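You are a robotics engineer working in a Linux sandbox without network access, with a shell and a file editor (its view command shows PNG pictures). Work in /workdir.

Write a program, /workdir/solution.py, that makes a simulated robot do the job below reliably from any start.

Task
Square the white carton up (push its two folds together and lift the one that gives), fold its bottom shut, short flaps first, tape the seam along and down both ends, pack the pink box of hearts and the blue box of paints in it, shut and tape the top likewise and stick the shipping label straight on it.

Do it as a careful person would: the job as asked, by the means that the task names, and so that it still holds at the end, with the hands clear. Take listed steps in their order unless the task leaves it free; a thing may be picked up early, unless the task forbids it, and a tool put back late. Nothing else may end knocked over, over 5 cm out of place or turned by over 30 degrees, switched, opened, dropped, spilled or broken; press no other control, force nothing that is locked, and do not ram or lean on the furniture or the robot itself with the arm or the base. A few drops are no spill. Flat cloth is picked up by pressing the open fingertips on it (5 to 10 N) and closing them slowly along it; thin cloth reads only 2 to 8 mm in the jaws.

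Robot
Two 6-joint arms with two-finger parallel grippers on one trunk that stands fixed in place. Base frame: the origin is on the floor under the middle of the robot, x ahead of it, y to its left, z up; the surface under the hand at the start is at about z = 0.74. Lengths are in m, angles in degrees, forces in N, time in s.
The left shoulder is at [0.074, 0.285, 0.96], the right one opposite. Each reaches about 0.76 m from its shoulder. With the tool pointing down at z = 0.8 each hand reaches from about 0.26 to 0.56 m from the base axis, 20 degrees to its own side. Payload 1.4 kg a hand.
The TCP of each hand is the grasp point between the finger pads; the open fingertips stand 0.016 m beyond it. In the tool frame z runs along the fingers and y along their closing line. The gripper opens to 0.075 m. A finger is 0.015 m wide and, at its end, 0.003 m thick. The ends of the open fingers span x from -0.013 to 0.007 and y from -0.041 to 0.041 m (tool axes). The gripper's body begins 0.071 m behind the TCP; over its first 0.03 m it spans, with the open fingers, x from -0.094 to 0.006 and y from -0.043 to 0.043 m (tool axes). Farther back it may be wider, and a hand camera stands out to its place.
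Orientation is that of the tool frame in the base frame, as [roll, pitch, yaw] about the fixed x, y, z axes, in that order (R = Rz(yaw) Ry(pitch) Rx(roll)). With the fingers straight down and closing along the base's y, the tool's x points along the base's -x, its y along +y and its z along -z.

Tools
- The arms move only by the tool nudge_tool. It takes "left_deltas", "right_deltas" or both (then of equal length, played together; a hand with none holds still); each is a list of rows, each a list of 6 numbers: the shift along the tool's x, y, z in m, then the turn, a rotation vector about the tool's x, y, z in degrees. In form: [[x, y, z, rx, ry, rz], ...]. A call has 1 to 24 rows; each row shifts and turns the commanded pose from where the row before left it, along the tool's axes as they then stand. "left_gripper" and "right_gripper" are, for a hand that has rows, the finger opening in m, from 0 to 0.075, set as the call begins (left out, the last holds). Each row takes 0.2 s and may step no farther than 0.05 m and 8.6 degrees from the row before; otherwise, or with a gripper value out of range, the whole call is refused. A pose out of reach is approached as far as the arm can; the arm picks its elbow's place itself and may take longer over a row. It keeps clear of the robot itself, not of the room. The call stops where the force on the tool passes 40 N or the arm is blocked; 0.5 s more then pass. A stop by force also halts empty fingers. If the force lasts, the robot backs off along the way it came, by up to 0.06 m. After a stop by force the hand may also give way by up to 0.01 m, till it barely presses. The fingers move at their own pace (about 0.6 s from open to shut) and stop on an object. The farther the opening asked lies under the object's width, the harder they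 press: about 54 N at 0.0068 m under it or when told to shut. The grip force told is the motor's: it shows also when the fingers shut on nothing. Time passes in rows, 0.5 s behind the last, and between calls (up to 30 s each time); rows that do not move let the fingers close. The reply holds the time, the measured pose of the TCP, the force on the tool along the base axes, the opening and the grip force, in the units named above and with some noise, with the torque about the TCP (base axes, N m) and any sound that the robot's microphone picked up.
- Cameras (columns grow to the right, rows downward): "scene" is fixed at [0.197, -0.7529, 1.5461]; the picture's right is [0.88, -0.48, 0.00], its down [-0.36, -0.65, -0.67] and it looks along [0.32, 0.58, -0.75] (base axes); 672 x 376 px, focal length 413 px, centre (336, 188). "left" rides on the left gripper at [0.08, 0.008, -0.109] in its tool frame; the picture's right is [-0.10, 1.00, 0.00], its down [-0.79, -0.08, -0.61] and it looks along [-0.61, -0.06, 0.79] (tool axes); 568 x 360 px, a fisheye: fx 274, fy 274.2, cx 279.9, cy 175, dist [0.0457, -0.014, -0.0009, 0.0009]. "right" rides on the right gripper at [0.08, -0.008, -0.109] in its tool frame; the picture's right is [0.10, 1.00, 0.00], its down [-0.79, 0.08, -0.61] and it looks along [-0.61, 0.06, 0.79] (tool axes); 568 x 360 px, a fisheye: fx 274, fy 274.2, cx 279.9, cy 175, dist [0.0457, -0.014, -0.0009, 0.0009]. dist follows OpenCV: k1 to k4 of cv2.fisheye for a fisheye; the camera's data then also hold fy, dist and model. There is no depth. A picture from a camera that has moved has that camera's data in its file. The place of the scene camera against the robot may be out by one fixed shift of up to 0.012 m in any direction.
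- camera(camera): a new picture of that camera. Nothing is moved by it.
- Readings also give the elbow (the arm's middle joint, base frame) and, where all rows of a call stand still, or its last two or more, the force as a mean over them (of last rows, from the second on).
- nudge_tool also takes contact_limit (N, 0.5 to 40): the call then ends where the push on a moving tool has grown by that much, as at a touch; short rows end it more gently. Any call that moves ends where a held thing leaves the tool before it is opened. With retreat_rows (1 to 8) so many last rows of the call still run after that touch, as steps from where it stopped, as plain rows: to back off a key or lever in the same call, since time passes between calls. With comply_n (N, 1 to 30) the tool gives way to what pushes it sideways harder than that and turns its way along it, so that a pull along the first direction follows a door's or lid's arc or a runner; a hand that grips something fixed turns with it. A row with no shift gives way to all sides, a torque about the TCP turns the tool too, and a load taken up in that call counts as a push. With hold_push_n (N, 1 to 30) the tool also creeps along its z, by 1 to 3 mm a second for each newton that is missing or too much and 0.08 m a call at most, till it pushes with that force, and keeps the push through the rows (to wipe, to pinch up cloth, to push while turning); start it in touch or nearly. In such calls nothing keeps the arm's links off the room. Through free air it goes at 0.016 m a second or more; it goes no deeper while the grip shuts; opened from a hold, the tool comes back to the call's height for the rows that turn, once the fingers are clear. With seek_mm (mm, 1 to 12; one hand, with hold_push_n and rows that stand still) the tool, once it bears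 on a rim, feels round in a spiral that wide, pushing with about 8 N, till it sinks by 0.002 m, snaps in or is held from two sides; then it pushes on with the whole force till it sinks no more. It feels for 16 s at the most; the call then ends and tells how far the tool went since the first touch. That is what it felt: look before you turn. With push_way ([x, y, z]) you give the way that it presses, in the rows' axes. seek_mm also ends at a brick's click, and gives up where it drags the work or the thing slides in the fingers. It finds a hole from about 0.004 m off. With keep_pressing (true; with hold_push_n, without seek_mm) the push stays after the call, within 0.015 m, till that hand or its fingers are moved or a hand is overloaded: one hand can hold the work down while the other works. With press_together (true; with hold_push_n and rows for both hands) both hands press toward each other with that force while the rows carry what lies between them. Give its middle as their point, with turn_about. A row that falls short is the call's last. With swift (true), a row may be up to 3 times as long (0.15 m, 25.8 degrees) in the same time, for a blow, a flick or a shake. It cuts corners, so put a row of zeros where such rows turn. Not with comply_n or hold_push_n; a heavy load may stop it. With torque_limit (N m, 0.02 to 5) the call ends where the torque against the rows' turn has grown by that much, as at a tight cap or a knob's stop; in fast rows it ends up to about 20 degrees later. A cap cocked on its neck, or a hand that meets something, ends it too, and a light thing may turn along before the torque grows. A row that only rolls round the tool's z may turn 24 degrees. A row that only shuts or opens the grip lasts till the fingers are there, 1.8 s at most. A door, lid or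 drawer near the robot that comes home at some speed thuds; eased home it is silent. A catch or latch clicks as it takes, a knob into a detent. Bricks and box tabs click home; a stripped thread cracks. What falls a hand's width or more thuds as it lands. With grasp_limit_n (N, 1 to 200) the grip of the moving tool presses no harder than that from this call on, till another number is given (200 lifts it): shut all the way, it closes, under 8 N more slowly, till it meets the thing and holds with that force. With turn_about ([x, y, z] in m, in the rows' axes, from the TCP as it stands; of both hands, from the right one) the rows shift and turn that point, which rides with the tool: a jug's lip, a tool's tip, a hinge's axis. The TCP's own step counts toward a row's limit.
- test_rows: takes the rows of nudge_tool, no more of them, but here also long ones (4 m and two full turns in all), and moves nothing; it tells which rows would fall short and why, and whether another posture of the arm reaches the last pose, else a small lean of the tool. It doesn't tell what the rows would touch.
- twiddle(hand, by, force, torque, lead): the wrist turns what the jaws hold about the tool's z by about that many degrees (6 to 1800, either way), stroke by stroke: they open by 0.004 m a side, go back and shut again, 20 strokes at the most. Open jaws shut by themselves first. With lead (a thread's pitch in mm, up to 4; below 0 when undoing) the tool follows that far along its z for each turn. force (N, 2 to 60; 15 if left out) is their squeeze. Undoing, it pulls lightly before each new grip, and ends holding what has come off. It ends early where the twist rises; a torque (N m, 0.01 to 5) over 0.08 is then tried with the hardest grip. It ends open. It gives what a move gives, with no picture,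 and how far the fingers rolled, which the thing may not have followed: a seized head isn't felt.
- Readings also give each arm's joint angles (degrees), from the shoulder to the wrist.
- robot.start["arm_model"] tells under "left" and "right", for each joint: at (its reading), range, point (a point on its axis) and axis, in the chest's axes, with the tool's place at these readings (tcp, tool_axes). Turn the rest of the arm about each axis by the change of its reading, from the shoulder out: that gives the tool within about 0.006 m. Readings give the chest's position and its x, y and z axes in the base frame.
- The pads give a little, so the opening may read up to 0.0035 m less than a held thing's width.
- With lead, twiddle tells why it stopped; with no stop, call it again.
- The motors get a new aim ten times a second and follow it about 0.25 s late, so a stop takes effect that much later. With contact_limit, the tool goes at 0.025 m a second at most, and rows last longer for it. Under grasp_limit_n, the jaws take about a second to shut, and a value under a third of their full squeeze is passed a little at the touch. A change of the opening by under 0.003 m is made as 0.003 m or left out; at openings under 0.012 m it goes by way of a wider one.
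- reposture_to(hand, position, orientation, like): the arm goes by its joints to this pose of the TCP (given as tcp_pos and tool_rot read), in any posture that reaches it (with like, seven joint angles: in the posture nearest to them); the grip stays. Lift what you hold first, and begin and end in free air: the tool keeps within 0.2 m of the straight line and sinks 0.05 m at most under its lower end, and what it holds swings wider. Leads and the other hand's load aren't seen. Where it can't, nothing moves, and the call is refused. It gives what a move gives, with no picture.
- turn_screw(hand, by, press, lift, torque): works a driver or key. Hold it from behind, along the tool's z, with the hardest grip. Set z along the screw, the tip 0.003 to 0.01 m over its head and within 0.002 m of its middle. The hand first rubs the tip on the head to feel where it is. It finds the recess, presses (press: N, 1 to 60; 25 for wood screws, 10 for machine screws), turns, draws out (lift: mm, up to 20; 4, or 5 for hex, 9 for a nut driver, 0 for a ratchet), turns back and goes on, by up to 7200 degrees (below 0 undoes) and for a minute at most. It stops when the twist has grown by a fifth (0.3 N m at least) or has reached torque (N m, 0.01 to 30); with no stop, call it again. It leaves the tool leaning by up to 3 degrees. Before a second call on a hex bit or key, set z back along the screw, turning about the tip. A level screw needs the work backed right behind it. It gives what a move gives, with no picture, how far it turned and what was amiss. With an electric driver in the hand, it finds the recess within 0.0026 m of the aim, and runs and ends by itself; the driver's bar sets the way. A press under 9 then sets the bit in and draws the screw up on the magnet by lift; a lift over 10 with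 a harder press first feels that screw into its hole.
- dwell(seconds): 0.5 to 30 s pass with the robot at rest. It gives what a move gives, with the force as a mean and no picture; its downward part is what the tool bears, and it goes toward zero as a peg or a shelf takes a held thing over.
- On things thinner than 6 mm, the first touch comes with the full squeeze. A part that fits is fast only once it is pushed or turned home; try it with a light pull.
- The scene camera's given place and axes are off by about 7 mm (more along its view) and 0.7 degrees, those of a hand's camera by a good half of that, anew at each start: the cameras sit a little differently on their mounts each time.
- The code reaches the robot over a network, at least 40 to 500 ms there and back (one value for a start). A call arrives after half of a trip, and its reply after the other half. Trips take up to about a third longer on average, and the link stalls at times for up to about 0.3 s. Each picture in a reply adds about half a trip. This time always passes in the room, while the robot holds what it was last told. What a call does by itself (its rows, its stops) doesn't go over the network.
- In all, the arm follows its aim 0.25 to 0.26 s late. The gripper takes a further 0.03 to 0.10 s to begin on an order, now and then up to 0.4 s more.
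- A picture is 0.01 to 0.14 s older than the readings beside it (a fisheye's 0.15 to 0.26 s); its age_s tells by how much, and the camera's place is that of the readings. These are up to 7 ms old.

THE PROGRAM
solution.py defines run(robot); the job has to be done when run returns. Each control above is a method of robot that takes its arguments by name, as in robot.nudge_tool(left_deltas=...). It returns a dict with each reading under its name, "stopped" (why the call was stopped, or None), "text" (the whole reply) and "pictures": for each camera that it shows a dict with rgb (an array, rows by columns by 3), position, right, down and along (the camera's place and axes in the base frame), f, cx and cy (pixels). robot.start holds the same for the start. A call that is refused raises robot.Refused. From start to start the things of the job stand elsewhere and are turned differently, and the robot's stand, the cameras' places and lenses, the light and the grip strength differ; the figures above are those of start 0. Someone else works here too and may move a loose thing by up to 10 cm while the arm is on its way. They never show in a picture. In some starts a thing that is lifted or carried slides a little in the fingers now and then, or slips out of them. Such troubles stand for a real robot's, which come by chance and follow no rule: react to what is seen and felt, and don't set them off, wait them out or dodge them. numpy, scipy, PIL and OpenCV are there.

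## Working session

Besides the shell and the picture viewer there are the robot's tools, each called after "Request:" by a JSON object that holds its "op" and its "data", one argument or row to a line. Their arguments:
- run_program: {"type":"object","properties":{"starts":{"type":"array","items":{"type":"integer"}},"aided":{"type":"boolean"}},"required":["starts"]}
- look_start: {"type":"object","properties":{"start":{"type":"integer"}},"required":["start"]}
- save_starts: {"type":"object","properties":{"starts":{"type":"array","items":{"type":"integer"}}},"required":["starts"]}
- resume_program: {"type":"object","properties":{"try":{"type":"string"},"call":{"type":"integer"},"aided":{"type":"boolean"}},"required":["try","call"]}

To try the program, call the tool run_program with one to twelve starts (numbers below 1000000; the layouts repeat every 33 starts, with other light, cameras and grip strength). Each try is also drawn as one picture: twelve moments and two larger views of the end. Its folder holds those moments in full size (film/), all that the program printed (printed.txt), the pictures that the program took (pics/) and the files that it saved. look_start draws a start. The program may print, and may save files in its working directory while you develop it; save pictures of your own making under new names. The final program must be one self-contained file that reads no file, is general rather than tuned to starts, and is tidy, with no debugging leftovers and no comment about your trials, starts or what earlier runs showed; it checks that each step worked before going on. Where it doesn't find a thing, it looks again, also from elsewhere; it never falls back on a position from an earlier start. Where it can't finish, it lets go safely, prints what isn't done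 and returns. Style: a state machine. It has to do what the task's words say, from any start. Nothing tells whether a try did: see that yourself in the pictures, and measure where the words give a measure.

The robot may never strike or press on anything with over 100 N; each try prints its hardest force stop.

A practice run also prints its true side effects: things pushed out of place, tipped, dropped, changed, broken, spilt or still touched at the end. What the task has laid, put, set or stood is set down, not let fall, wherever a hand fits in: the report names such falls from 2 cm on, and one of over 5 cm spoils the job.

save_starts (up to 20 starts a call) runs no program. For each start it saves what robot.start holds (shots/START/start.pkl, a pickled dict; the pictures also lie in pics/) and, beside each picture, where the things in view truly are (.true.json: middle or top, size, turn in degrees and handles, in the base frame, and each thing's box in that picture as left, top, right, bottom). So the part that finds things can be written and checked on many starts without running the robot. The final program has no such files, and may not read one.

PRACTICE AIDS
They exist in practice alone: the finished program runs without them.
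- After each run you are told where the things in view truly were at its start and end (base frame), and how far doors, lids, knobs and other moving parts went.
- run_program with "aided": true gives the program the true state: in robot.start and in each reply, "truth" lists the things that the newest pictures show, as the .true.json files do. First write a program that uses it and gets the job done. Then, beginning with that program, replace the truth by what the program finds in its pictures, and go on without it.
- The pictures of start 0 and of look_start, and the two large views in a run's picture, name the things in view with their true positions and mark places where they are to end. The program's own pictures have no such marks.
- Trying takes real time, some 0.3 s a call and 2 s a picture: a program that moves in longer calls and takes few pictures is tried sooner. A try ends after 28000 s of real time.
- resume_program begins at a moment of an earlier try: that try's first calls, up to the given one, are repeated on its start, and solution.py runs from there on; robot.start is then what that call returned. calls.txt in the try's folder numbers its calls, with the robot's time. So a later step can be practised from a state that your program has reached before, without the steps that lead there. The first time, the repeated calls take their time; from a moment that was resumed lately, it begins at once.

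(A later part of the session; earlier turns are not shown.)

View /workdir/runs/125_start134/film.png

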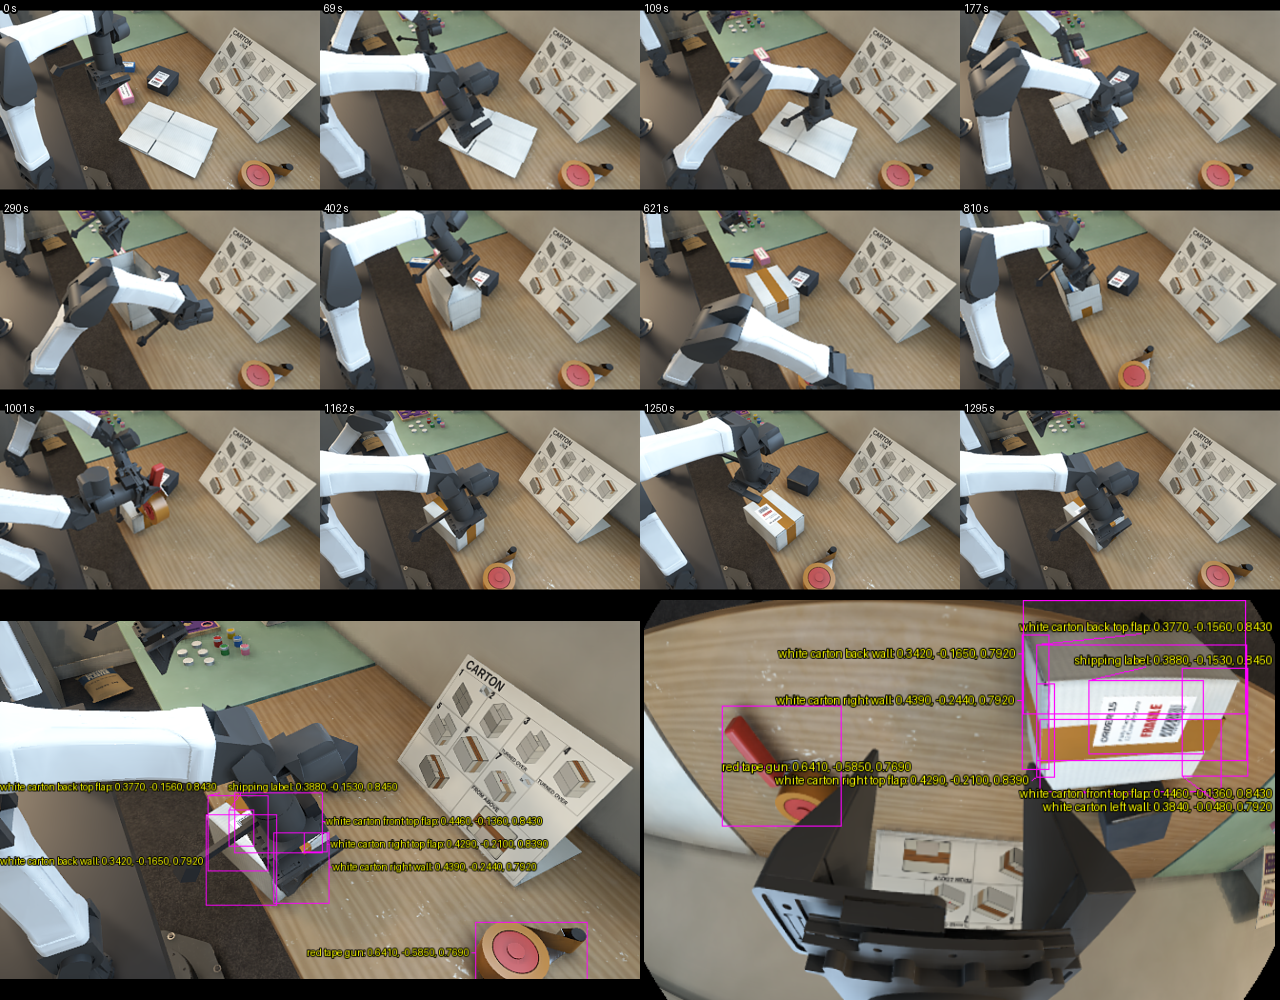

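Request:
{"op": "run_program", "data": {
  "starts": [167,188,178,179,180,181,184,189,166,168,172,183]
}}

```text
start 167: the program ran to its end; ended at 1358 s after 705 calls; force stops 1, the hardest at 40 N; side effects: none; picture: runs/126_start167/film.png
truly, at the start (base frame, m): white carton middle [0.477, -0.194, 0.742], turned -58.0 degrees; pink box of hearts middle [0.447, 0.044, 0.76], turned 173.0 degrees; white carton inside top [0.439, -0.218, 0.813], turned -58.0 degrees; blue box of paints middle [0.518, 0.235, 0.757], turned -123.0 degrees; shipping label middle [0.607, -0.002, 0.815], turned -60.0 degrees; white carton left bottom flap middle [0.391, -0.212, 0.748], turned to 0.0 degrees (shut 90.0, open 0.0); white carton front bottom flap middle [0.404, -0.24, 0.742], turned to 0.0 degrees (shut 90.0, open 0.0); white carton left wall middle [0.461, -0.168, 0.748], turned to 2.0 degrees (shut 90.0, open 0.0); white carton back bottom flap middle [0.478, -0.358, 0.751], turned to 0.0 degrees (shut 90.0, open 0.0); white carton left top flap middle [0.531, -0.125, 0.748], turned to 0.0 degrees (shut 90.0, open 0.0); white carton front top flap middle [0.55, -0.148, 0.742], turned to 0.0 degrees (shut 90.0, open 0.0); white carton back wall middle [0.551, -0.313, 0.751], turned to 178.0 degrees (shut 90.0, open 0.0); white carton right bottom flap middle [0.497, -0.382, 0.744], turned to -0.0 degrees (shut 90.0, open 0.0); white carton back top flap middle [0.624, -0.267, 0.751], turned to 0.0 degrees (shut 90.0, open 0.0); label feeder middle [0.635, 0.014, 0.777], turned -60.0 degrees
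truly, at the end (base frame, m): white carton middle [0.476, -0.125, 0.792], turned -74.0 degrees; shipping label middle [0.38, -0.151, 0.845], turned -164.0 degrees; white carton right top flap middle [0.425, -0.209, 0.839], turned to 89.7 degrees (shut 90.0, open 0.0); white carton right wall middle [0.435, -0.244, 0.792], turned to 89.7 degrees (shut 90.0, open 0.0); white carton back top flap middle [0.372, -0.156, 0.843], turned to 90.0 degrees (shut 90.0, open 0.0); white carton back wall middle [0.338, -0.166, 0.792], turned to 90.3 degrees (shut 90.0, open 0.0); white carton front top flap middle [0.442, -0.135, 0.843], turned to 90.0 degrees (shut 90.0, open 0.0); white carton left top flap middle [0.388, -0.082, 0.839], turned to 89.7 degrees (shut 90.0, open 0.0); white carton left wall middle [0.378, -0.048, 0.792], turned to 89.7 degrees (shut 90.0, open 0.0); red tape gun middle [0.65, -0.585, 0.769], turned 14.0 degrees
truly, parts that move: white carton left bottom flap turns from 90 (shut) to 0 (open) degrees: 0 at the start, 0 to 113.8 on the way, 89.7 at the end; white carton front bottom flap turns from 90 (shut) to 0 (open) degrees: 0 at the start, 0 to 90.3 on the way, 90 at the end; white carton left wall turns from 90 (shut) to 0 (open) degrees: 2 at the start, 2 to 135 on the way, 89.7 at the end; white carton back bottom flap turns from 90 (shut) to 0 (open) degrees: 0 at the start, -1.5 to 90.3 on the way, 90 at the end; white carton left top flap turns from 90 (shut) to 0 (open) degrees: 0 at the start, -1.5 to 102.8 on the way, 89.7 at the end; white carton front top flap turns from 90 (shut) to 0 (open) degrees: 0 at the start, -0.5 to 90.3 on the way, 90 at the end; white carton back wall turns from 90 (shut) to 0 (open) degrees: 178 at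 the start, 45 to 178 on the way, 90.3 at the end; white carton right bottom flap turns from 90 (shut) to 0 (open) degrees: -0 at the start, -0.1 to 125.1 on the way, 89.7 at the end
Tape at the bottom, on the right wall, the seam and the left wall: [0.058 0.199 0.062] m
Tape at the top, on the right wall, the seam and the left wall: [0.08  0.199 0.08 ] m
The label is turned by 1 degrees and lies 0.003 m from its goal.
put_gun_back: stopped in row 3 (right hand): the force on the tool passed its limit at 40 N (the readings are from after the stop); the commanded pose is now the measured one
The job is done.

start 188: the simulator could not run this start; take another

start 178: the program ran to its end; ended at 1746 s after 829 calls; force stops 0; side effects: none; picture: runs/126_start178/film.png
truly, at the start (base frame, m): white carton middle [0.408, -0.134, 0.742], turned -65.0 degrees; pink box of hearts middle [0.412, 0.054, 0.76], turned 103.0 degrees; white carton inside top [0.368, -0.152, 0.813], turned -65.0 degrees; blue box of paints middle [0.484, 0.177, 0.757], turned 99.0 degrees; shipping label middle [0.627, 0.048, 0.815], turned -75.0 degrees; white carton left bottom flap middle [0.321, -0.141, 0.748], turned to 0.0 degrees (shut 90.0, open 0.0); white carton front bottom flap middle [0.33, -0.17, 0.742], turned to 0.0 degrees (shut 90.0, open 0.0); white carton left wall middle [0.395, -0.106, 0.748], turned to 2.0 degrees (shut 90.0, open 0.0); white carton back bottom flap middle [0.388, -0.297, 0.751], turned to 0.0 degrees (shut 90.0, open 0.0); white carton left top flap middle [0.47, -0.072, 0.748], turned to 0.0 degrees (shut 90.0, open 0.0); white carton back wall middle [0.467, -0.261, 0.751], turned to 178.0 degrees (shut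 90.0, open 0.0); white carton front top flap middle [0.486, -0.097, 0.742], turned to 0.0 degrees (shut 90.0, open 0.0); white carton back top flap middle [0.545, -0.224, 0.751], turned to 0.0 degrees (shut 90.0, open 0.0); label feeder middle [0.659, 0.056, 0.777], turned -75.0 degrees
truly, at the end (base frame, m): white carton middle [0.514, -0.087, 0.792], turned -87.0 degrees; shipping label middle [0.412, -0.094, 0.845], turned -178.0 degrees; white carton right top flap middle [0.445, -0.157, 0.839], turned to 89.8 degrees (shut 90.0, open 0.0); white carton right wall middle [0.447, -0.192, 0.792], turned to 89.9 degrees (shut 90.0, open 0.0); white carton back top flap middle [0.406, -0.092, 0.843], turned to 90.1 degrees (shut 90.0, open 0.0); white carton back wall middle [0.37, -0.094, 0.792], turned to 90.1 degrees (shut 90.0, open 0.0); white carton front top flap middle [0.478, -0.089, 0.843], turned to 90.1 degrees (shut 90.0, open 0.0); white carton left top flap middle [0.439, -0.024, 0.839], turned to 89.8 degrees (shut 90.0, open 0.0); white carton left wall middle [0.437, 0.011, 0.792], turned to 89.9 degrees (shut 90.0, open 0.0); red tape gun middle [0.595, -0.551, 0.769], turned 24.0 degrees
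truly, parts that move: white carton left bottom flap turns from 90 (shut) to 0 (open) degrees: 0 at the start, 0 to 112.2 on the way, 89.7 at the end; white carton front bottom flap turns from 90 (shut) to 0 (open) degrees: 0 at the start, -2.2 to 90.3 on the way, 90 at the end; white carton left wall turns from 90 (shut) to 0 (open) degrees: 2 at the start, 2 to 135.1 on the way, 89.9 at the end; white carton back bottom flap turns from 90 (shut) to 0 (open) degrees: 0 at the start, -1.7 to 90.3 on the way, 90 at the end; white carton left top flap turns from 90 (shut) to 0 (open) degrees: 0 at the start, -0.7 to 102.8 on the way, 89.8 at the end; white carton back wall turns from 90 (shut) to 0 (open) degrees: 178 at the start, 45 to 178 on the way, 90.1 at the end; white carton front top flap turns from 90 (shut) to 0 (open) degrees: 0 at the start, -0.2 to 90.3 on the way, 90.1 at the end; white carton back top flap turns from 90 (shut) to 0 (open) degrees: 0 at the start, 0 to 90.3 on the way, 90.1 at the end
clear_work_place: the blue box slipped out of the hand
Tape at the bottom, on the right wall, the seam and the left wall: [0.061 0.199 0.056] m
tape: the roller does not get over the rim
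Tape at the top, on the right wall, the seam and the left wall: [0.08 0.02 0.  ] m
tape: the gun slipped out of the hand
Tape at the top, on the right wall, the seam and the left wall: [0.08  0.199 0.08 ] m
The label is turned by 0 degrees and lies 0.003 m from its goal.
The job is done.

start 179: the simulator could not run this start; take another

start 180: the program ran to its end; ended at 1286 s after 680 calls; force stops 0; side effects: none; picture: runs/126_start180/film.png
truly, at the start (base frame, m): pink box of hearts middle [0.51, 0.025, 0.76], turned -106.0 degrees; white carton inside top [0.489, -0.156, 0.813], turned -100.0 degrees; blue box of paints middle [0.448, 0.193, 0.757], turned -60.0 degrees; shipping label middle [0.702, 0.046, 0.815], turned -66.0 degrees; white carton front bottom flap middle [0.448, -0.149, 0.742], turned to 0.0 degrees (shut 90.0, open 0.0); white carton left bottom flap middle [0.457, -0.12, 0.748], turned to 0.0 degrees (shut 90.0, open 0.0); white carton back bottom flap middle [0.424, -0.287, 0.751], turned to 0.0 degrees (shut 90.0, open 0.0); white carton left wall middle [0.538, -0.134, 0.748], turned to 2.0 degrees (shut 90.0, open 0.0); white carton back wall middle [0.509, -0.301, 0.751], turned to 178.0 degrees (shut 90.0, open 0.0); white carton right wall middle [0.504, -0.331, 0.744], turned to 2.0 degrees (shut 90.0, open 0.0); white carton left top flap middle [0.619, -0.148, 0.748], turned to 0.0 degrees (shut 90.0, open 0.0); white carton front top flap middle [0.618, -0.178, 0.742], turned to 0.0 degrees (shut 90.0, open 0.0); white carton back top flap middle [0.594, -0.316, 0.751], turned to 0.0 degrees (shut 90.0, open 0.0)
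truly, at the end (base frame, m): white carton middle [0.524, -0.092, 0.792], turned -90.0 degrees; shipping label middle [0.424, -0.097, 0.845], turned -180.0 degrees; white carton right top flap middle [0.451, -0.161, 0.839], turned to 89.8 degrees (shut 90.0, open 0.0); white carton right wall middle [0.453, -0.197, 0.792], turned to 87.9 degrees (shut 90.0, open 0.0); white carton back top flap middle [0.416, -0.097, 0.843], turned to 90.1 degrees (shut 90.0, open 0.0); white carton back wall middle [0.38, -0.098, 0.792], turned to 92.1 degrees (shut 90.0, open 0.0); white carton front top flap middle [0.488, -0.092, 0.843], turned to 90.1 degrees (shut 90.0, open 0.0); white carton left top flap middle [0.453, -0.029, 0.839], turned to 89.8 degrees (shut 90.0, open 0.0); white carton left wall middle [0.451, 0.007, 0.792], turned to 87.9 degrees (shut 90.0, open 0.0); red tape gun middle [0.592, -0.581, 0.769], turned -7.0 degrees
truly, parts that move: white carton front bottom flap turns from 90 (shut) to 0 (open) degrees: 0 at the start, -3.8 to 90.3 on the way, 90 at the end; white carton left bottom flap turns from 90 (shut) to 0 (open) degrees: 0 at the start, 0 to 112.5 on the way, 89.7 at the end; white carton back bottom flap turns from 90 (shut) to 0 (open) degrees: 0 at the start, -3.4 to 90.3 on the way, 90 at the end; white carton left wall turns from 90 (shut) to 0 (open) degrees: 2 at the start, 2 to 135 on the way, 87.9 at the end; white carton back wall turns from 90 (shut) to 0 (open) degrees: 178 at the start, 45 to 178 on the way, 92.1 at the end; white carton right wall turns from 90 (shut) to 0 (open) degrees: 2 at the start, 2 to 135 on the way, 87.9 at the end; white carton left top flap turns from 90 (shut) to 0 (open) degrees: 0 at the start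, -0.8 to 102.8 on the way, 89.8 at the end; white carton front top flap turns from 90 (shut) to 0 (open) degrees: 0 at the start, -0.4 to 90.3 on the way, 90.1 at the end
Tape at the bottom, on the right wall, the seam and the left wall: [0.059 0.199 0.058] m
fold_long_flaps: a long flap has not stayed folded
Tape at the top, on the right wall, the seam and the left wall: [0.08  0.199 0.08 ] m
The label is turned by 0 degrees and lies 0.002 m from its goal.
The job is done.

start 181: the program ran to its end; ended at 1416 s after 676 calls; force stops 0; side effects: none; picture: runs/126_start181/film.png
truly, at the start (base frame, m): white carton middle [0.479, -0.17, 0.742], turned -90.0 degrees; pink box of hearts middle [0.492, 0.023, 0.76], turned 84.0 degrees; white carton inside top [0.434, -0.17, 0.813], turned -90.0 degrees; blue box of paints middle [0.346, 0.023, 0.757], turned -22.0 degrees; shipping label middle [0.637, 0.07, 0.815], turned -90.0 degrees; white carton back bottom flap middle [0.393, -0.31, 0.751], turned to 0.0 degrees (shut 90.0, open 0.0); white carton front bottom flap middle [0.393, -0.17, 0.742], turned to 0.0 degrees (shut 90.0, open 0.0); white carton left bottom flap middle [0.397, -0.14, 0.748], turned to 0.0 degrees (shut 90.0, open 0.0); white carton back wall middle [0.479, -0.31, 0.751], turned to 178.0 degrees (shut 90.0, open 0.0); white carton left wall middle [0.479, -0.14, 0.748], turned to 2.0 degrees (shut 90.0, open 0.0); white carton back top flap middle [0.565, -0.31, 0.751], turned to 0.0 degrees (shut 90.0, open 0.0); white carton front top flap middle [0.565, -0.17, 0.742], turned to 0.0 degrees (shut 90.0, open 0.0); white carton left top flap middle [0.561, -0.14, 0.748], turned to 0.0 degrees (shut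 90.0, open 0.0); red tape gun middle [0.508, -0.556, 0.769], turned 10.0 degrees
truly, at the end (base frame, m): white carton middle [0.516, -0.069, 0.792], turned -88.0 degrees; shipping label middle [0.419, -0.078, 0.845], turned -177.0 degrees; white carton right top flap middle [0.446, -0.14, 0.839], turned to 89.7 degrees (shut 90.0, open 0.0); white carton right wall middle [0.449, -0.176, 0.792], turned to 88.2 degrees (shut 90.0, open 0.0); white carton back top flap middle [0.408, -0.078, 0.843], turned to 90.1 degrees (shut 90.0, open 0.0); white carton back wall middle [0.373, -0.079, 0.792], turned to 91.8 degrees (shut 90.0, open 0.0); white carton front top flap middle [0.481, -0.07, 0.843], turned to 90.0 degrees (shut 90.0, open 0.0); red tape gun middle [0.511, -0.555, 0.769], turned 11.0 degrees; white carton left top flap middle [0.443, -0.008, 0.839], turned to 89.7 degrees (shut 90.0, open 0.0); white carton left wall middle [0.44, 0.028, 0.792], turned to 88.2 degrees (shut 90.0, open 0.0)
truly, parts that move: white carton back bottom flap turns from 90 (shut) to 0 (open) degrees: 0 at the start, -2.8 to 90.3 on the way, 90 at the end; white carton front bottom flap turns from 90 (shut) to 0 (open) degrees: 0 at the start, -3.5 to 90.3 on the way, 90 at the end; white carton left bottom flap turns from 90 (shut) to 0 (open) degrees: 0 at the start, 0 to 112.1 on the way, 89.7 at the end; white carton back wall turns from 90 (shut) to 0 (open) degrees: 178 at the start, 45 to 178 on the way, 91.8 at the end; white carton left wall turns from 90 (shut) to 0 (open) degrees: 2 at the start, 2 to 135 on the way, 88.2 at the end; white carton back top flap turns from 90 (shut) to 0 (open) degrees: 0 at the start, -1.5 to 90.3 on the way, 90.1 at the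 end; white carton front top flap turns from 90 (shut) to 0 (open) degrees: 0 at the start, -0.3 to 90.3 on the way, 90 at the end; white carton left top flap turns from 90 (shut) to 0 (open) degrees: 0 at the start, 0 to 102.8 on the way, 89.7 at the end
Tape at the bottom, on the right wall, the seam and the left wall: [0.058 0.199 0.059] m
Tape at the top, on the right wall, the seam and the left wall: [0.08  0.199 0.08 ] m
The label is turned by 0 degrees and lies 0.003 m from its goal.
The job is done.

start 184: the program ran to its end; ended at 1250 s after 653 calls; force stops 0; side effects: none; picture: runs/126_start184/film.png
truly, at the start (base frame, m): white carton middle [0.379, -0.12, 0.742], turned -90.0 degrees; pink box of hearts middle [0.346, 0.061, 0.76], turned 40.0 degrees; white carton inside top [0.334, -0.12, 0.813], turned -90.0 degrees; blue box of paints middle [0.244, 0.161, 0.757], turned 7.0 degrees; shipping label middle [0.537, 0.12, 0.815], turned -90.0 degrees; white carton left bottom flap middle [0.297, -0.09, 0.748], turned to 0.0 degrees (shut 90.0, open 0.0); white carton front bottom flap middle [0.293, -0.12, 0.742], turned to 0.0 degrees (shut 90.0, open 0.0); white carton left wall middle [0.379, -0.09, 0.748], turned to 2.0 degrees (shut 90.0, open 0.0); white carton back bottom flap middle [0.293, -0.26, 0.751], turned to 0.0 degrees (shut 90.0, open 0.0); white carton back wall middle [0.379, -0.26, 0.751], turned to 178.0 degrees (shut 90.0, open 0.0); white carton right bottom flap middle [0.297, -0.29, 0.744], turned to -0.0 degrees (shut 90.0, open 0.0); white carton left top flap middle [0.461, -0.09, 0.748], turned to 0.0 degrees (shut 90.0, open 0.0); white carton front top flap middle [0.465, -0.12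, 0.742], turned to 0.0 degrees (shut 90.0, open 0.0); white carton right wall middle [0.379, -0.29, 0.744], turned to 2.0 degrees (shut 90.0, open 0.0); white carton back top flap middle [0.465, -0.26, 0.751], turned to 0.0 degrees (shut 90.0, open 0.0); white carton right top flap middle [0.461, -0.29, 0.744], turned to -0.0 degrees (shut 90.0, open 0.0)
truly, at the end (base frame, m): white carton middle [0.52, -0.085, 0.792], turned -88.0 degrees; shipping label middle [0.419, -0.093, 0.845], turned -179.0 degrees; white carton right top flap middle [0.451, -0.155, 0.839], turned to 89.8 degrees (shut 90.0, open 0.0); white carton right wall middle [0.452, -0.191, 0.792], turned to 89.7 degrees (shut 90.0, open 0.0); red tape gun middle [0.413, -0.509, 0.769], turned 9.0 degrees; white carton back top flap middle [0.412, -0.091, 0.843], turned to 90.2 degrees (shut 90.0, open 0.0); white carton back wall middle [0.376, -0.092, 0.792], turned to 90.3 degrees (shut 90.0, open 0.0); white carton front top flap middle [0.484, -0.087, 0.843], turned to 90.1 degrees (shut 90.0, open 0.0); white carton left top flap middle [0.445, -0.023, 0.839], turned to 89.8 degrees (shut 90.0, open 0.0); label feeder middle [0.57, 0.12, 0.777], turned -90.0 degrees; white carton left wall middle [0.444, 0.013, 0.792], turned to 89.7 degrees (shut 90.0, open 0.0)
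truly, parts that move: white carton left bottom flap turns from 90 (shut) to 0 (open) degrees: 0 at the start, 0 to 112.2 on the way, 89.7 at the end; white carton front bottom flap turns from 90 (shut) to 0 (open) degrees: 0 at the start, -5.6 to 90.3 on the way, 90 at the end; white carton left wall turns from 90 (shut) to 0 (open) degrees: 2 at the start, 2 to 135.1 on the way, 89.7 at the end; white carton back bottom flap turns from 90 (shut) to 0 (open) degrees: 0 at the start, -1.9 to 90.3 on the way, 90 at the end; white carton back wall turns from 90 (shut) to 0 (open) degrees: 178 at the start, 45 to 178 on the way, 90.3 at the end; white carton right bottom flap turns from 90 (shut) to 0 (open) degrees: -0 at the start, -0.8 to 118 on the way, 89.7 at the end; white carton left top flap turns from 90 (shut) to 0 (open) degrees: 0 at the start, -0.9 to 102.8 on the way, 89.8 at the end; white carton front top flap turns from 90 (shut) to 0 (open) degrees: 0 at the start, -0.8 to 90.3 on the way, 90.1 at the end
Tape at the bottom, on the right wall, the seam and the left wall: [0.059 0.199 0.059] m
Tape at the top, on the right wall, the seam and the left wall: [0.08  0.199 0.08 ] m
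The label is turned by -1 degrees and lies 0.004 m from its goal.
The job is done.

start 189: the program ran to its end; ended at 1338 s after 689 calls; force stops 0; side effects: none; picture: runs/126_start189/film.png
truly, at the start (base frame, m): pink box of hearts middle [0.506, 0.024, 0.76], turned -94.0 degrees; white carton inside top [0.465, -0.169, 0.813], turned -95.0 degrees; blue box of paints middle [0.505, 0.165, 0.757], turned 51.0 degrees; shipping label middle [0.665, 0.065, 0.815], turned -82.0 degrees; white carton back bottom flap middle [0.412, -0.305, 0.751], turned to 0.0 degrees (shut 90.0, open 0.0); white carton front bottom flap middle [0.424, -0.165, 0.742], turned to 0.0 degrees (shut 90.0, open 0.0); white carton left bottom flap middle [0.43, -0.136, 0.748], turned to 0.0 degrees (shut 90.0, open 0.0); white carton right bottom flap middle [0.414, -0.335, 0.744], turned to -0.0 degrees (shut 90.0, open 0.0); white carton back wall middle [0.498, -0.312, 0.751], turned to 178.0 degrees (shut 90.0, open 0.0); white carton left wall middle [0.512, -0.143, 0.748], turned to 2.0 degrees (shut 90.0, open 0.0); white carton right wall middle [0.496, -0.342, 0.744], turned to 2.0 degrees (shut 90.0, open 0.0); white carton back top flap middle [0.584, -0.319, 0.751], turned to 0.0 degrees (shut 90.0, open 0.0); white carton left top flap middle [0.595, -0.149, 0.748], turned to 0.0 degrees (shut 90.0, open 0.0); white carton front top flap middle [0.596, -0.18, 0.742], turned to 0.0 degrees (shut 90.0, open 0.0); label feeder middle [0.697, 0.069, 0.777], turned -82.0 degrees
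truly, at the end (base frame, m): white carton middle [0.523, -0.079, 0.792], turned -88.0 degrees; shipping label middle [0.422, -0.083, 0.845], turned -179.0 degrees; white carton right top flap middle [0.453, -0.148, 0.839], turned to 89.8 degrees (shut 90.0, open 0.0); white carton right wall middle [0.454, -0.183, 0.792], turned to 89.9 degrees (shut 90.0, open 0.0); white carton back top flap middle [0.415, -0.083, 0.843], turned to 90.1 degrees (shut 90.0, open 0.0); white carton back wall middle [0.379, -0.084, 0.792], turned to 90.1 degrees (shut 90.0, open 0.0); white carton front top flap middle [0.487, -0.08, 0.843], turned to 90.1 degrees (shut 90.0, open 0.0); white carton left top flap middle [0.449, -0.016, 0.839], turned to 89.8 degrees (shut 90.0, open 0.0); white carton left wall middle [0.448, 0.02, 0.792], turned to 89.9 degrees (shut 90.0, open 0.0); red tape gun middle [0.585, -0.579, 0.769], turned -1.0 degrees
truly, parts that move: white carton back bottom flap turns from 90 (shut) to 0 (open) degrees: 0 at the start, -1.5 to 90.3 on the way, 90 at the end; white carton front bottom flap turns from 90 (shut) to 0 (open) degrees: 0 at the start, -1.6 to 90.3 on the way, 90.1 at the end; white carton left bottom flap turns from 90 (shut) to 0 (open) degrees: 0 at the start, 0 to 111.9 on the way, 89.7 at the end; white carton right bottom flap turns from 90 (shut) to 0 (open) degrees: -0 at the start, -0 to 123.3 on the way, 89.7 at the end; white carton back wall turns from 90 (shut) to 0 (open) degrees: 178 at the start, 45 to 178 on the way, 90.1 at the end; white carton left wall turns from 90 (shut) to 0 (open) degrees: 2 at the start, 2 to 135 on the way, 89.9 at the end; white carton right wall turns from 90 (shut) to 0 (open) degrees: 2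 at the start, 2 to 135 on the way, 89.9 at the end; white carton back top flap turns from 90 (shut) to 0 (open) degrees: 0 at the start, -1.4 to 90.3 on the way, 90.1 at the end
tape: the gun slipped out of the hand
Tape at the bottom, on the right wall, the seam and the left wall: [0.061 0.199 0.061] m
Tape at the top, on the right wall, the seam and the left wall: [0.08  0.199 0.08 ] m
The label is turned by 0 degrees and lies 0.002 m from its goal.
The job is done.

start 166: the program ran to its end; ended at 1331 s after 635 calls; force stops 0; side effects: none; picture: runs/126_start166/film.png
truly, at the start (base frame, m): white carton middle [0.486, -0.101, 0.742], turned -121.0 degrees; pink box of hearts middle [0.292, 0.052, 0.76], turned -13.0 degrees; white carton inside top [0.448, -0.078, 0.813], turned -121.0 degrees; blue box of paints middle [0.457, 0.101, 0.757], turned 120.0 degrees; shipping label middle [0.62, 0.117, 0.815], turned -95.0 degrees; white carton back bottom flap middle [0.34, -0.177, 0.751], turned to 0.0 degrees (shut 90.0, open 0.0); white carton right bottom flap middle [0.328, -0.205, 0.744], turned to -0.0 degrees (shut 90.0, open 0.0); white carton back wall middle [0.414, -0.221, 0.751], turned to 178.0 degrees (shut 90.0, open 0.0); white carton front bottom flap middle [0.412, -0.057, 0.742], turned to 0.0 degrees (shut 90.0, open 0.0); white carton left bottom flap middle [0.431, -0.033, 0.748], turned to 0.0 degrees (shut 90.0, open 0.0); white carton left wall middle [0.501, -0.075, 0.748], turned to 2.0 degrees (shut 90.0, open 0.0); white carton back top flap middle [0.488, -0.265, 0.751], turned to 0.0 degrees (shut 90.0, open 0.0); white carton front top flap middle [0.56, -0.145, 0.742], turned to 0.0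 degrees (shut 90.0, open 0.0); white carton left top flap middle [0.572, -0.117, 0.748], turned to 0.0 degrees (shut 90.0, open 0.0); red tape gun middle [0.396, -0.439, 0.769], turned 9.0 degrees
truly, at the end (base frame, m): white carton middle [0.521, -0.077, 0.792], turned -88.0 degrees; shipping label middle [0.418, -0.085, 0.845], turned -178.0 degrees; red tape gun middle [0.397, -0.441, 0.769], turned 9.0 degrees; white carton right top flap middle [0.451, -0.147, 0.839], turned to 89.8 degrees (shut 90.0, open 0.0); white carton right wall middle [0.453, -0.183, 0.792], turned to 89.2 degrees (shut 90.0, open 0.0); white carton back top flap middle [0.413, -0.083, 0.843], turned to 90.2 degrees (shut 90.0, open 0.0); white carton back wall middle [0.377, -0.085, 0.792], turned to 90.8 degrees (shut 90.0, open 0.0); white carton front top flap middle [0.485, -0.079, 0.843], turned to 90.1 degrees (shut 90.0, open 0.0); white carton left top flap middle [0.447, -0.015, 0.839], turned to 89.8 degrees (shut 90.0, open 0.0); white carton left wall middle [0.445, 0.021, 0.792], turned to 89.2 degrees (shut 90.0, open 0.0); label feeder middle [0.653, 0.114, 0.777], turned -95.0 degrees; carton leaflet middle [0.763, -0.215, 0.873], turned -88.0 degrees
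truly, parts that move: white carton back bottom flap turns from 90 (shut) to 0 (open) degrees: 0 at the start, -2.6 to 90.3 on the way, 90 at the end; white carton right bottom flap turns from 90 (shut) to 0 (open) degrees: -0 at the start, -0 to 127.1 on the way, 89.7 at the end; white carton back wall turns from 90 (shut) to 0 (open) degrees: 178 at the start, 45 to 178 on the way, 90.8 at the end; white carton front bottom flap turns from 90 (shut) to 0 (open) degrees: 0 at the start, -6.1 to 90.3 on the way, 90 at the end; white carton left bottom flap turns from 90 (shut) to 0 (open) degrees: 0 at the start, 0 to 112 on the way, 89.7 at the end; white carton left wall turns from 90 (shut) to 0 (open) degrees: 2 at the start, 2 to 135 on the way, 89.2 at the end; white carton back top flap turns from 90 (shut) to 0 (open) degrees: 0 at the start, 0 to 90.3 on the way, 90.2 at the end; white carton front top flap turns from 90 (shut) to 0 (open) degrees: 0 at the start, -1.6 to 90.3 on the way, 90.1 at the end
Tape at the bottom, on the right wall, the seam and the left wall: [0.059 0.199 0.058] m
Tape at the top, on the right wall, the seam and the left wall: [0.08  0.199 0.08 ] m
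The label is turned by 0 degrees and lies 0.005 m from its goal.
The job is done.

start 168: the program ran to its end; ended at 1309 s after 655 calls; force stops 0; side effects: none; picture: runs/126_start168/film.png
truly, at the start (base frame, m): white carton middle [0.429, -0.07, 0.742], turned -90.0 degrees; pink box of hearts middle [0.467, 0.134, 0.76], turned 26.0 degrees; white carton inside top [0.384, -0.07, 0.813], turned -90.0 degrees; blue box of paints middle [0.413, 0.307, 0.757], turned 157.0 degrees; shipping label middle [0.587, 0.17, 0.815], turned -90.0 degrees; white carton left bottom flap middle [0.347, -0.04, 0.748], turned to 0.0 degrees (shut 90.0, open 0.0); white carton front bottom flap middle [0.343, -0.07, 0.742], turned to 0.0 degrees (shut 90.0, open 0.0); white carton left wall middle [0.429, -0.04, 0.748], turned to 2.0 degrees (shut 90.0, open 0.0); white carton back bottom flap middle [0.343, -0.21, 0.751], turned to 0.0 degrees (shut 90.0, open 0.0); white carton back wall middle [0.429, -0.21, 0.751], turned to 178.0 degrees (shut 90.0, open 0.0); white carton right bottom flap middle [0.347, -0.24, 0.744], turned to -0.0 degrees (shut 90.0, open 0.0); white carton right wall middle [0.429, -0.24, 0.744], turned to 2.0 degrees (shut 90.0, open 0.0); white carton left top flap middle [0.511, -0.04, 0.748], turned to 0.0 degrees (shut 90.0, open 0.0); white carton front top flap middle [0.515, -0.07, 0.742], turned to 0.0 degrees (shut 90.0, open 0.0); white carton back top flap middle [0.515, -0.21, 0.751], turned to 0.0 degrees (shut 90.0, open 0.0); label feeder middle [0.62, 0.17, 0.777], turned -90.0 degrees
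truly, at the end (base frame, m): white carton middle [0.523, -0.079, 0.792], turned -89.0 degrees; shipping label middle [0.424, -0.08, 0.845], turned -180.0 degrees; white carton right top flap middle [0.451, -0.149, 0.839], turned to 89.8 degrees (shut 90.0, open 0.0); white carton right wall middle [0.453, -0.185, 0.792], turned to 87.4 degrees (shut 90.0, open 0.0); red tape gun middle [0.458, -0.458, 0.769], turned 10.0 degrees; white carton back top flap middle [0.415, -0.087, 0.843], turned to 90.1 degrees (shut 90.0, open 0.0); white carton back wall middle [0.38, -0.087, 0.792], turned to 92.6 degrees (shut 90.0, open 0.0); white carton front top flap middle [0.488, -0.079, 0.843], turned to 90.1 degrees (shut 90.0, open 0.0); label feeder middle [0.62, 0.17, 0.777], turned -90.0 degrees; white carton left wall middle [0.45, 0.019, 0.792], turned to 87.4 degrees (shut 90.0, open 0.0)
truly, parts that move: white carton left bottom flap turns from 90 (shut) to 0 (open) degrees: 0 at the start, 0 to 112.1 on the way, 89.7 at the end; white carton front bottom flap turns from 90 (shut) to 0 (open) degrees: 0 at the start, -4.8 to 90.3 on the way, 90 at the end; white carton left wall turns from 90 (shut) to 0 (open) degrees: 2 at the start, 2 to 135 on the way, 87.4 at the end; white carton back bottom flap turns from 90 (shut) to 0 (open) degrees: 0 at the start, -1.5 to 90.3 on the way, 90 at the end; white carton back wall turns from 90 (shut) to 0 (open) degrees: 178 at the start, 45 to 178 on the way, 92.6 at the end; white carton right bottom flap turns from 90 (shut) to 0 (open) degrees: -0 at the start, -0 to 125.5 on the way, 89.7 at the end; white carton right wall turns from 90 (shut) to 0 (open) degrees: 2 at the start, 2 to 135 on the way, 87.4 at the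 end; white carton left top flap turns from 90 (shut) to 0 (open) degrees: 0 at the start, -1.7 to 102.8 on the way, 89.8 at the end
Tape at the bottom, on the right wall, the seam and the left wall: [0.058 0.199 0.059] m
Tape at the top, on the right wall, the seam and the left wall: [0.08  0.199 0.08 ] m
The label is turned by 0 degrees and lies 0.004 m from its goal.
The job is done.

start 172: the program ran to its end; ended at 1286 s after 669 calls; force stops 0; side effects: none; picture: runs/126_start172/film.png
truly, at the start (base frame, m): white carton middle [0.374, -0.249, 0.742], turned -64.0 degrees; pink box of hearts middle [0.434, -0.015, 0.76], turned 98.0 degrees; white carton inside top [0.334, -0.269, 0.813], turned -64.0 degrees; blue box of paints middle [0.421, 0.135, 0.757], turned 21.0 degrees; shipping label middle [0.606, 0.067, 0.815], turned -114.0 degrees; white carton left bottom flap middle [0.287, -0.259, 0.748], turned to 0.0 degrees (shut 90.0, open 0.0); white carton front bottom flap middle [0.297, -0.288, 0.742], turned to 0.0 degrees (shut 90.0, open 0.0); white carton left wall middle [0.361, -0.222, 0.748], turned to 2.0 degrees (shut 90.0, open 0.0); white carton back bottom flap middle [0.359, -0.413, 0.751], turned to 0.0 degrees (shut 90.0, open 0.0); white carton left top flap middle [0.434, -0.186, 0.748], turned to 0.0 degrees (shut 90.0, open 0.0); white carton back wall middle [0.436, -0.375, 0.751], turned to 178.0 degrees (shut 90.0, open 0.0); white carton front top flap middle [0.451, -0.211, 0.742], turned to 0.0 degrees (shut 90.0, open 0.0); white carton back top flap middle [0.514, -0.336, 0.751], turned to 0.0 degrees (shut 90.0, open 0.0); red tape gun middle [0.453, -0.576, 0.769], turned 31.0 degrees
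truly, at the end (base frame, m): white carton middle [0.517, -0.079, 0.792], turned -88.0 degrees; shipping label middle [0.417, -0.083, 0.845], turned -178.0 degrees; white carton right top flap middle [0.446, -0.148, 0.839], turned to 89.7 degrees (shut 90.0, open 0.0); white carton right wall middle [0.448, -0.184, 0.792], turned to 88.9 degrees (shut 90.0, open 0.0); white carton back top flap middle [0.409, -0.084, 0.843], turned to 90.1 degrees (shut 90.0, open 0.0); white carton back wall middle [0.373, -0.085, 0.792], turned to 91.1 degrees (shut 90.0, open 0.0); white carton front top flap middle [0.481, -0.08, 0.843], turned to 90.1 degrees (shut 90.0, open 0.0); red tape gun middle [0.458, -0.575, 0.769], turned 31.0 degrees; white carton left top flap middle [0.444, -0.016, 0.839], turned to 89.7 degrees (shut 90.0, open 0.0); white carton left wall middle [0.442, 0.02, 0.792], turned to 88.9 degrees (shut 90.0, open 0.0); carton leaflet middle [0.774, -0.298, 0.873], turned -98.0 degrees
truly, parts that move: white carton left bottom flap turns from 90 (shut) to 0 (open) degrees: 0 at the start, 0 to 112.4 on the way, 89.7 at the end; white carton front bottom flap turns from 90 (shut) to 0 (open) degrees: 0 at the start, -2.4 to 90.3 on the way, 90 at the end; white carton left wall turns from 90 (shut) to 0 (open) degrees: 2 at the start, 2 to 135.1 on the way, 88.9 at the end; white carton back bottom flap turns from 90 (shut) to 0 (open) degrees: 0 at the start, -1.5 to 90.3 on the way, 90 at the end; white carton left top flap turns from 90 (shut) to 0 (open) degrees: 0 at the start, -1 to 102.8 on the way, 89.7 at the end; white carton back wall turns from 90 (shut) to 0 (open) degrees: 178 at the start, 45 to 178 on the way, 91.1 at the end; white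 carton front top flap turns from 90 (shut) to 0 (open) degrees: 0 at the start, -1.2 to 90.3 on the way, 90.1 at the end; white carton back top flap turns from 90 (shut) to 0 (open) degrees: 0 at the start, -1.9 to 90.3 on the way, 90.1 at the end
Tape at the bottom, on the right wall, the seam and the left wall: [0.056 0.199 0.058] m
Tape at the top, on the right wall, the seam and the left wall: [0.08  0.199 0.08 ] m
The label is turned by 0 degrees and lies 0.001 m from its goal.
The job is done.

start 183: the program ran to its end; ended at 1221 s after 613 calls; force stops 0; side effects: none; picture: runs/126_start183/film.png
truly, at the start (base frame, m): white carton middle [0.378, -0.111, 0.742], turned -94.0 degrees; pink box of hearts middle [0.339, 0.121, 0.76], turned 117.0 degrees; white carton inside top [0.334, -0.108, 0.813], turned -94.0 degrees; blue box of paints middle [0.488, 0.243, 0.757], turned -82.0 degrees; shipping label middle [0.629, 0.124, 0.815], turned -79.0 degrees; white carton left bottom flap middle [0.298, -0.076, 0.748], turned to 0.0 degrees (shut 90.0, open 0.0); white carton front bottom flap middle [0.292, -0.105, 0.742], turned to 0.0 degrees (shut 90.0, open 0.0); white carton left wall middle [0.38, -0.081, 0.748], turned to 2.0 degrees (shut 90.0, open 0.0); white carton back bottom flap middle [0.283, -0.245, 0.751], turned to 0.0 degrees (shut 90.0, open 0.0); white carton back wall middle [0.37, -0.25, 0.751], turned to 178.0 degrees (shut 90.0, open 0.0); white carton left top flap middle [0.463, -0.086, 0.748], turned to 0.0 degrees (shut 90.0, open 0.0); white carton front top flap middle [0.465, -0.116, 0.742], turned to 0.0 degrees (shut 90.0, open 0.0); white carton right wall middle [0.368, -0.281,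 0.744], turned to 2.0 degrees (shut 90.0, open 0.0); white carton back top flap middle [0.456, -0.256, 0.751], turned to 0.0 degrees (shut 90.0, open 0.0)
truly, at the end (base frame, m): white carton middle [0.518, -0.073, 0.792], turned -86.0 degrees; shipping label middle [0.412, -0.079, 0.845], turned -177.0 degrees; white carton right top flap middle [0.45, -0.143, 0.839], turned to 89.9 degrees (shut 90.0, open 0.0); white carton right wall middle [0.453, -0.179, 0.792], turned to 89.9 degrees (shut 90.0, open 0.0); red tape gun middle [0.456, -0.467, 0.769], turned 20.0 degrees; white carton back top flap middle [0.41, -0.08, 0.843], turned to 90.2 degrees (shut 90.0, open 0.0); white carton back wall middle [0.374, -0.082, 0.792], turned to 90.1 degrees (shut 90.0, open 0.0); white carton front top flap middle [0.482, -0.075, 0.843], turned to 90.1 degrees (shut 90.0, open 0.0); white carton left top flap middle [0.441, -0.011, 0.839], turned to 89.9 degrees (shut 90.0, open 0.0); white carton left wall middle [0.439, 0.024, 0.792], turned to 89.9 degrees (shut 90.0, open 0.0); label feeder middle [0.662, 0.13, 0.777], turned -79.0 degrees
truly, parts that move: white carton left bottom flap turns from 90 (shut) to 0 (open) degrees: 0 at the start, 0 to 126.1 on the way, 89.7 at the end; white carton front bottom flap turns from 90 (shut) to 0 (open) degrees: 0 at the start, 0 to 90.3 on the way, 90 at the end; white carton left wall turns from 90 (shut) to 0 (open) degrees: 2 at the start, 2 to 135 on the way, 89.9 at the end; white carton back bottom flap turns from 90 (shut) to 0 (open) degrees: 0 at the start, 0 to 90.3 on the way, 90 at the end; white carton back wall turns from 90 (shut) to 0 (open) degrees: 178 at the start, 45 to 178 on the way, 90.1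 at the end; white carton left top flap turns from 90 (shut) to 0 (open) degrees: 0 at the start, -1.6 to 102.8 on the way, 89.9 at the end; white carton front top flap turns from 90 (shut) to 0 (open) degrees: 0 at the start, -1.2 to 90.3 on the way, 90.1 at the end; white carton right wall turns from 90 (shut) to 0 (open) degrees: 2 at the start, 2 to 135 on the way, 89.9 at the end
Tape at the bottom, on the right wall, the seam and the left wall: [0.061 0.199 0.058] m
Tape at the top, on the right wall, the seam and the left wall: [0.08  0.199 0.08 ] m
The label is turned by 0 degrees and lies 0.008 m from its goal.
The job is done.
```

```bash
cd /workdir; ls runs | grep ^126; ls runs/126_start188 runs/126_start179 2>&1 | head -20; tail -42 runs/126_start167/calls.txt | cut -c1-220; cat t70.py
```

```text
126_start166
126_start167
126_start168
126_start172
126_start178
126_start179
126_start180
126_start181
126_start183
126_start184
126_start188
126_start189
runs/126_start179:
pics
printed.txt
solution.py

runs/126_start188:
pics
printed.txt
solution.py
664 1300.6 s camera
665 1300.8 s camera
666 1300.9 s camera
667 1302.7 s nudge_tool
668 1304.0 s nudge_tool
669 1305.2 s nudge_tool
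670 1306.5 s nudge_tool
671 1307.9 s nudge_tool
672 1309.5 s nudge_tool
673 1311.0 s nudge_tool
674 1312.2 s nudge_tool
675 1313.5 s nudge_tool
676 1314.7 s nudge_tool
677 1315.7 s nudge_tool
678 1317.3 s nudge_tool
679 1317.5 s camera
680 1317.7 s camera
681 1317.8 s camera
682 1322.4 s nudge_tool
683 1322.6 s camera
684 1322.8 s camera
685 1322.9 s camera
686 1324.8 s nudge_tool
687 1326.0 s nudge_tool
688 1327.2 s nudge_tool
689 1328.5 s nudge_tool
690 1330.1 s nudge_tool
691 1336.7 s nudge_tool
692 1338.1 s nudge_tool
693 1339.3 s nudge_tool
694 1340.6 s nudge_tool
695 1341.8 s nudge_tool
696 1343.3 s nudge_tool
697 1344.9 s nudge_tool
698 1345.0 s camera
699 1345.2 s camera
700 1345.3 s camera
701 1350.6 s nudge_tool
702 1350.7 s camera
703 1353.0 s nudge_tool
704 1354.6 s nudge_tool
705 1357.9 s nudge_tool
"label pictures at the end of final-style runs"
import sys,glob,cv2,numpy as np
ims=[]
for run in sys.argv[1:]:
    im=cv2.imread(f'runs/{run}/film.png')[600:,640:];im=cv2.resize(im,None,fx=0.72,fy=0.72,interpolation=cv2.INTER_AREA);cv2.putText(im,run,(2,14),0,0.5,(0,0,255),2);ims.append(im)
n=3;ims+=[ims[0]*0]*(-len(ims)%n)
cv2.imwrite('v/b.png',np.vstack([np.hstack(ims[i:i+n]) for i in range(0,len(ims),n)]))
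```

```bash
cd /workdir && for s in 179 188; do echo == $s; cat runs/126_start$s/printed.txt; ls runs/126_start$s/pics | wc -l; ls -la --time-style=full-iso runs/126_start$s/pics | sort -k7 | tail -4; ls -la --time-style=full-iso runs/126_start$s; done; ls -la --time-style=full-iso runs/126_start*/film.png; sed -n 645,665p runs/126_start167/calls.txt; ls runs/126_start167/pics | grep png | tail -32 | tr '\n' ' '; python3 t70.py 126_start{167,178,180,181,184,189,166,168,172,183}
```

```text
== 179
tape: the gun slipped out of the hand
Tape at the bottom, on the right wall, the seam and the left wall: [0.059 0.199 0.058] m
Tape at the top, on the right wall, the seam and the left wall: [0.08  0.199 0.08 ] m
lay_label: nudge_tool was refused: the controller broke the call off; the robot may have moved
292
-rw-r--r-- 1 agent agent    275 1970-01-01 00:00:00.000000000 +0000 679_right.json
-rw-r--r-- 1 agent agent 317644 1970-01-01 00:00:00.000000000 +0000 679_right.png
drwxr-xr-x 4 agent agent   4096 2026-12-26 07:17:40.467937911 +0000 ..
drwxr-xr-x 2 agent agent  12288 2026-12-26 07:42:59.108386628 +0000 .
total 228
drwxr-xr-x   4 agent agent   4096 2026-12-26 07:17:40.467937911 +0000 .
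drwxr-xr-x 260 agent agent  12288 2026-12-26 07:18:45.867941037 +0000 ..
drwxr-xr-x   2 agent agent  36864 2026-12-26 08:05:39.878089140 +0000 .link
drwxr-xr-x   2 agent agent  12288 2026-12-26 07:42:59.108386628 +0000 pics
-rw-r--r--   1 agent agent    308 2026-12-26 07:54:49.952994477 +0000 printed.txt
-rw-r--r--   1 agent agent 157740 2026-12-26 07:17:40.053115412 +0000 solution.py
== 188
Tape at the bottom, on the right wall, the seam and the left wall: [0.061 0.199 0.061] m
Tape at the top, on the right wall, the seam and the left wall: [0.08  0.199 0.08 ] m
260
-rw-r--r-- 1 agent agent    276 1970-01-01 00:00:00.000000000 +0000 633_right.json
-rw-r--r-- 1 agent agent 315624 1970-01-01 00:00:00.000000000 +0000 633_right.png
drwxr-xr-x 4 agent agent   4096 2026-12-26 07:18:09.955939320 +0000 ..
drwxr-xr-x 2 agent agent  12288 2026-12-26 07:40:14.744028256 +0000 .
total 228
drwxr-xr-x   4 agent agent   4096 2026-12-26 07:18:09.955939320 +0000 .
drwxr-xr-x 260 agent agent  12288 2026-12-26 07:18:45.867941037 +0000 ..
drwxr-xr-x   2 agent agent  36864 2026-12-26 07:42:35.201774514 +0000 .link
drwxr-xr-x   2 agent agent  12288 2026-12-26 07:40:14.744028256 +0000 pics
-rw-r--r--   1 agent agent    175 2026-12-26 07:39:07.147999422 +0000 printed.txt
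-rw-r--r--   1 agent agent 157740 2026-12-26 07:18:09.499939298 +0000 solution.py
-rw-r--r-- 1 agent agent 1599015 1970-01-01 00:00:00.000000000 +0000 runs/126_start166/film.png
-rw-r--r-- 1 agent agent 1699316 1970-01-01 00:00:00.000000000 +0000 runs/126_start167/film.png
-rw-r--r-- 1 agent agent 1698370 1970-01-01 00:00:00.000000000 +0000 runs/126_start168/film.png
-rw-r--r-- 1 agent agent 1733826 1970-01-01 00:00:00.000000000 +0000 runs/126_start172/film.png
-rw-r--r-- 1 agent agent 1670187 1970-01-01 00:00:00.000000000 +0000 runs/126_start178/film.png
-rw-r--r-- 1 agent agent 1762287 1970-01-01 00:00:00.000000000 +0000 runs/126_start180/film.png
-rw-r--r-- 1 agent agent 1630143 1970-01-01 00:00:00.000000000 +0000 runs/126_start181/film.png
-rw-r--r-- 1 agent agent 1690955 1970-01-01 00:00:00.000000000 +0000 runs/126_start183/film.png
-rw-r--r-- 1 agent agent 1658301 1970-01-01 00:00:00.000000000 +0000 runs/126_start184/film.png
-rw-r--r-- 1 agent agent 1653610 1970-01-01 00:00:00.000000000 +0000 runs/126_start189/film.png
645 1265.2 s camera
646 1270.6 s nudge_tool
647 1270.8 s camera
648 1271.0 s camera
649 1272.7 s nudge_tool
650 1273.9 s nudge_tool
651 1275.6 s nudge_tool
652 1277.0 s nudge_tool
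653 1278.7 s nudge_tool
654 1283.5 s nudge_tool
655 1283.7 s camera
656 1288.6 s nudge_tool
657 1288.7 s camera
658 1292.1 s nudge_tool
659 1292.2 s camera
660 1293.4 s camera
661 1293.6 s camera
662 1293.8 s camera
663 1300.5 s nudge_tool
664 1300.6 s camera
665 1300.8 s camera
631_left.png 633_scene.png 634_left.png 635_right.png 645_left.png 646_scene.png 647_right.png 683_right.png 684_scene.png 686_scene.png 687_right.png 689_scene.png 690_right.png 697_scene.png 699_left.png 701_right.png 702_scene.png 703_left.png 704_right.png 706_scene.png 707_left.png 708_right.png 721_scene.png 722_left.png 723_right.png 725_scene.png 726_left.png 727_right.png 740_scene.png 741_left.png 742_right.png 744_right.png 
```

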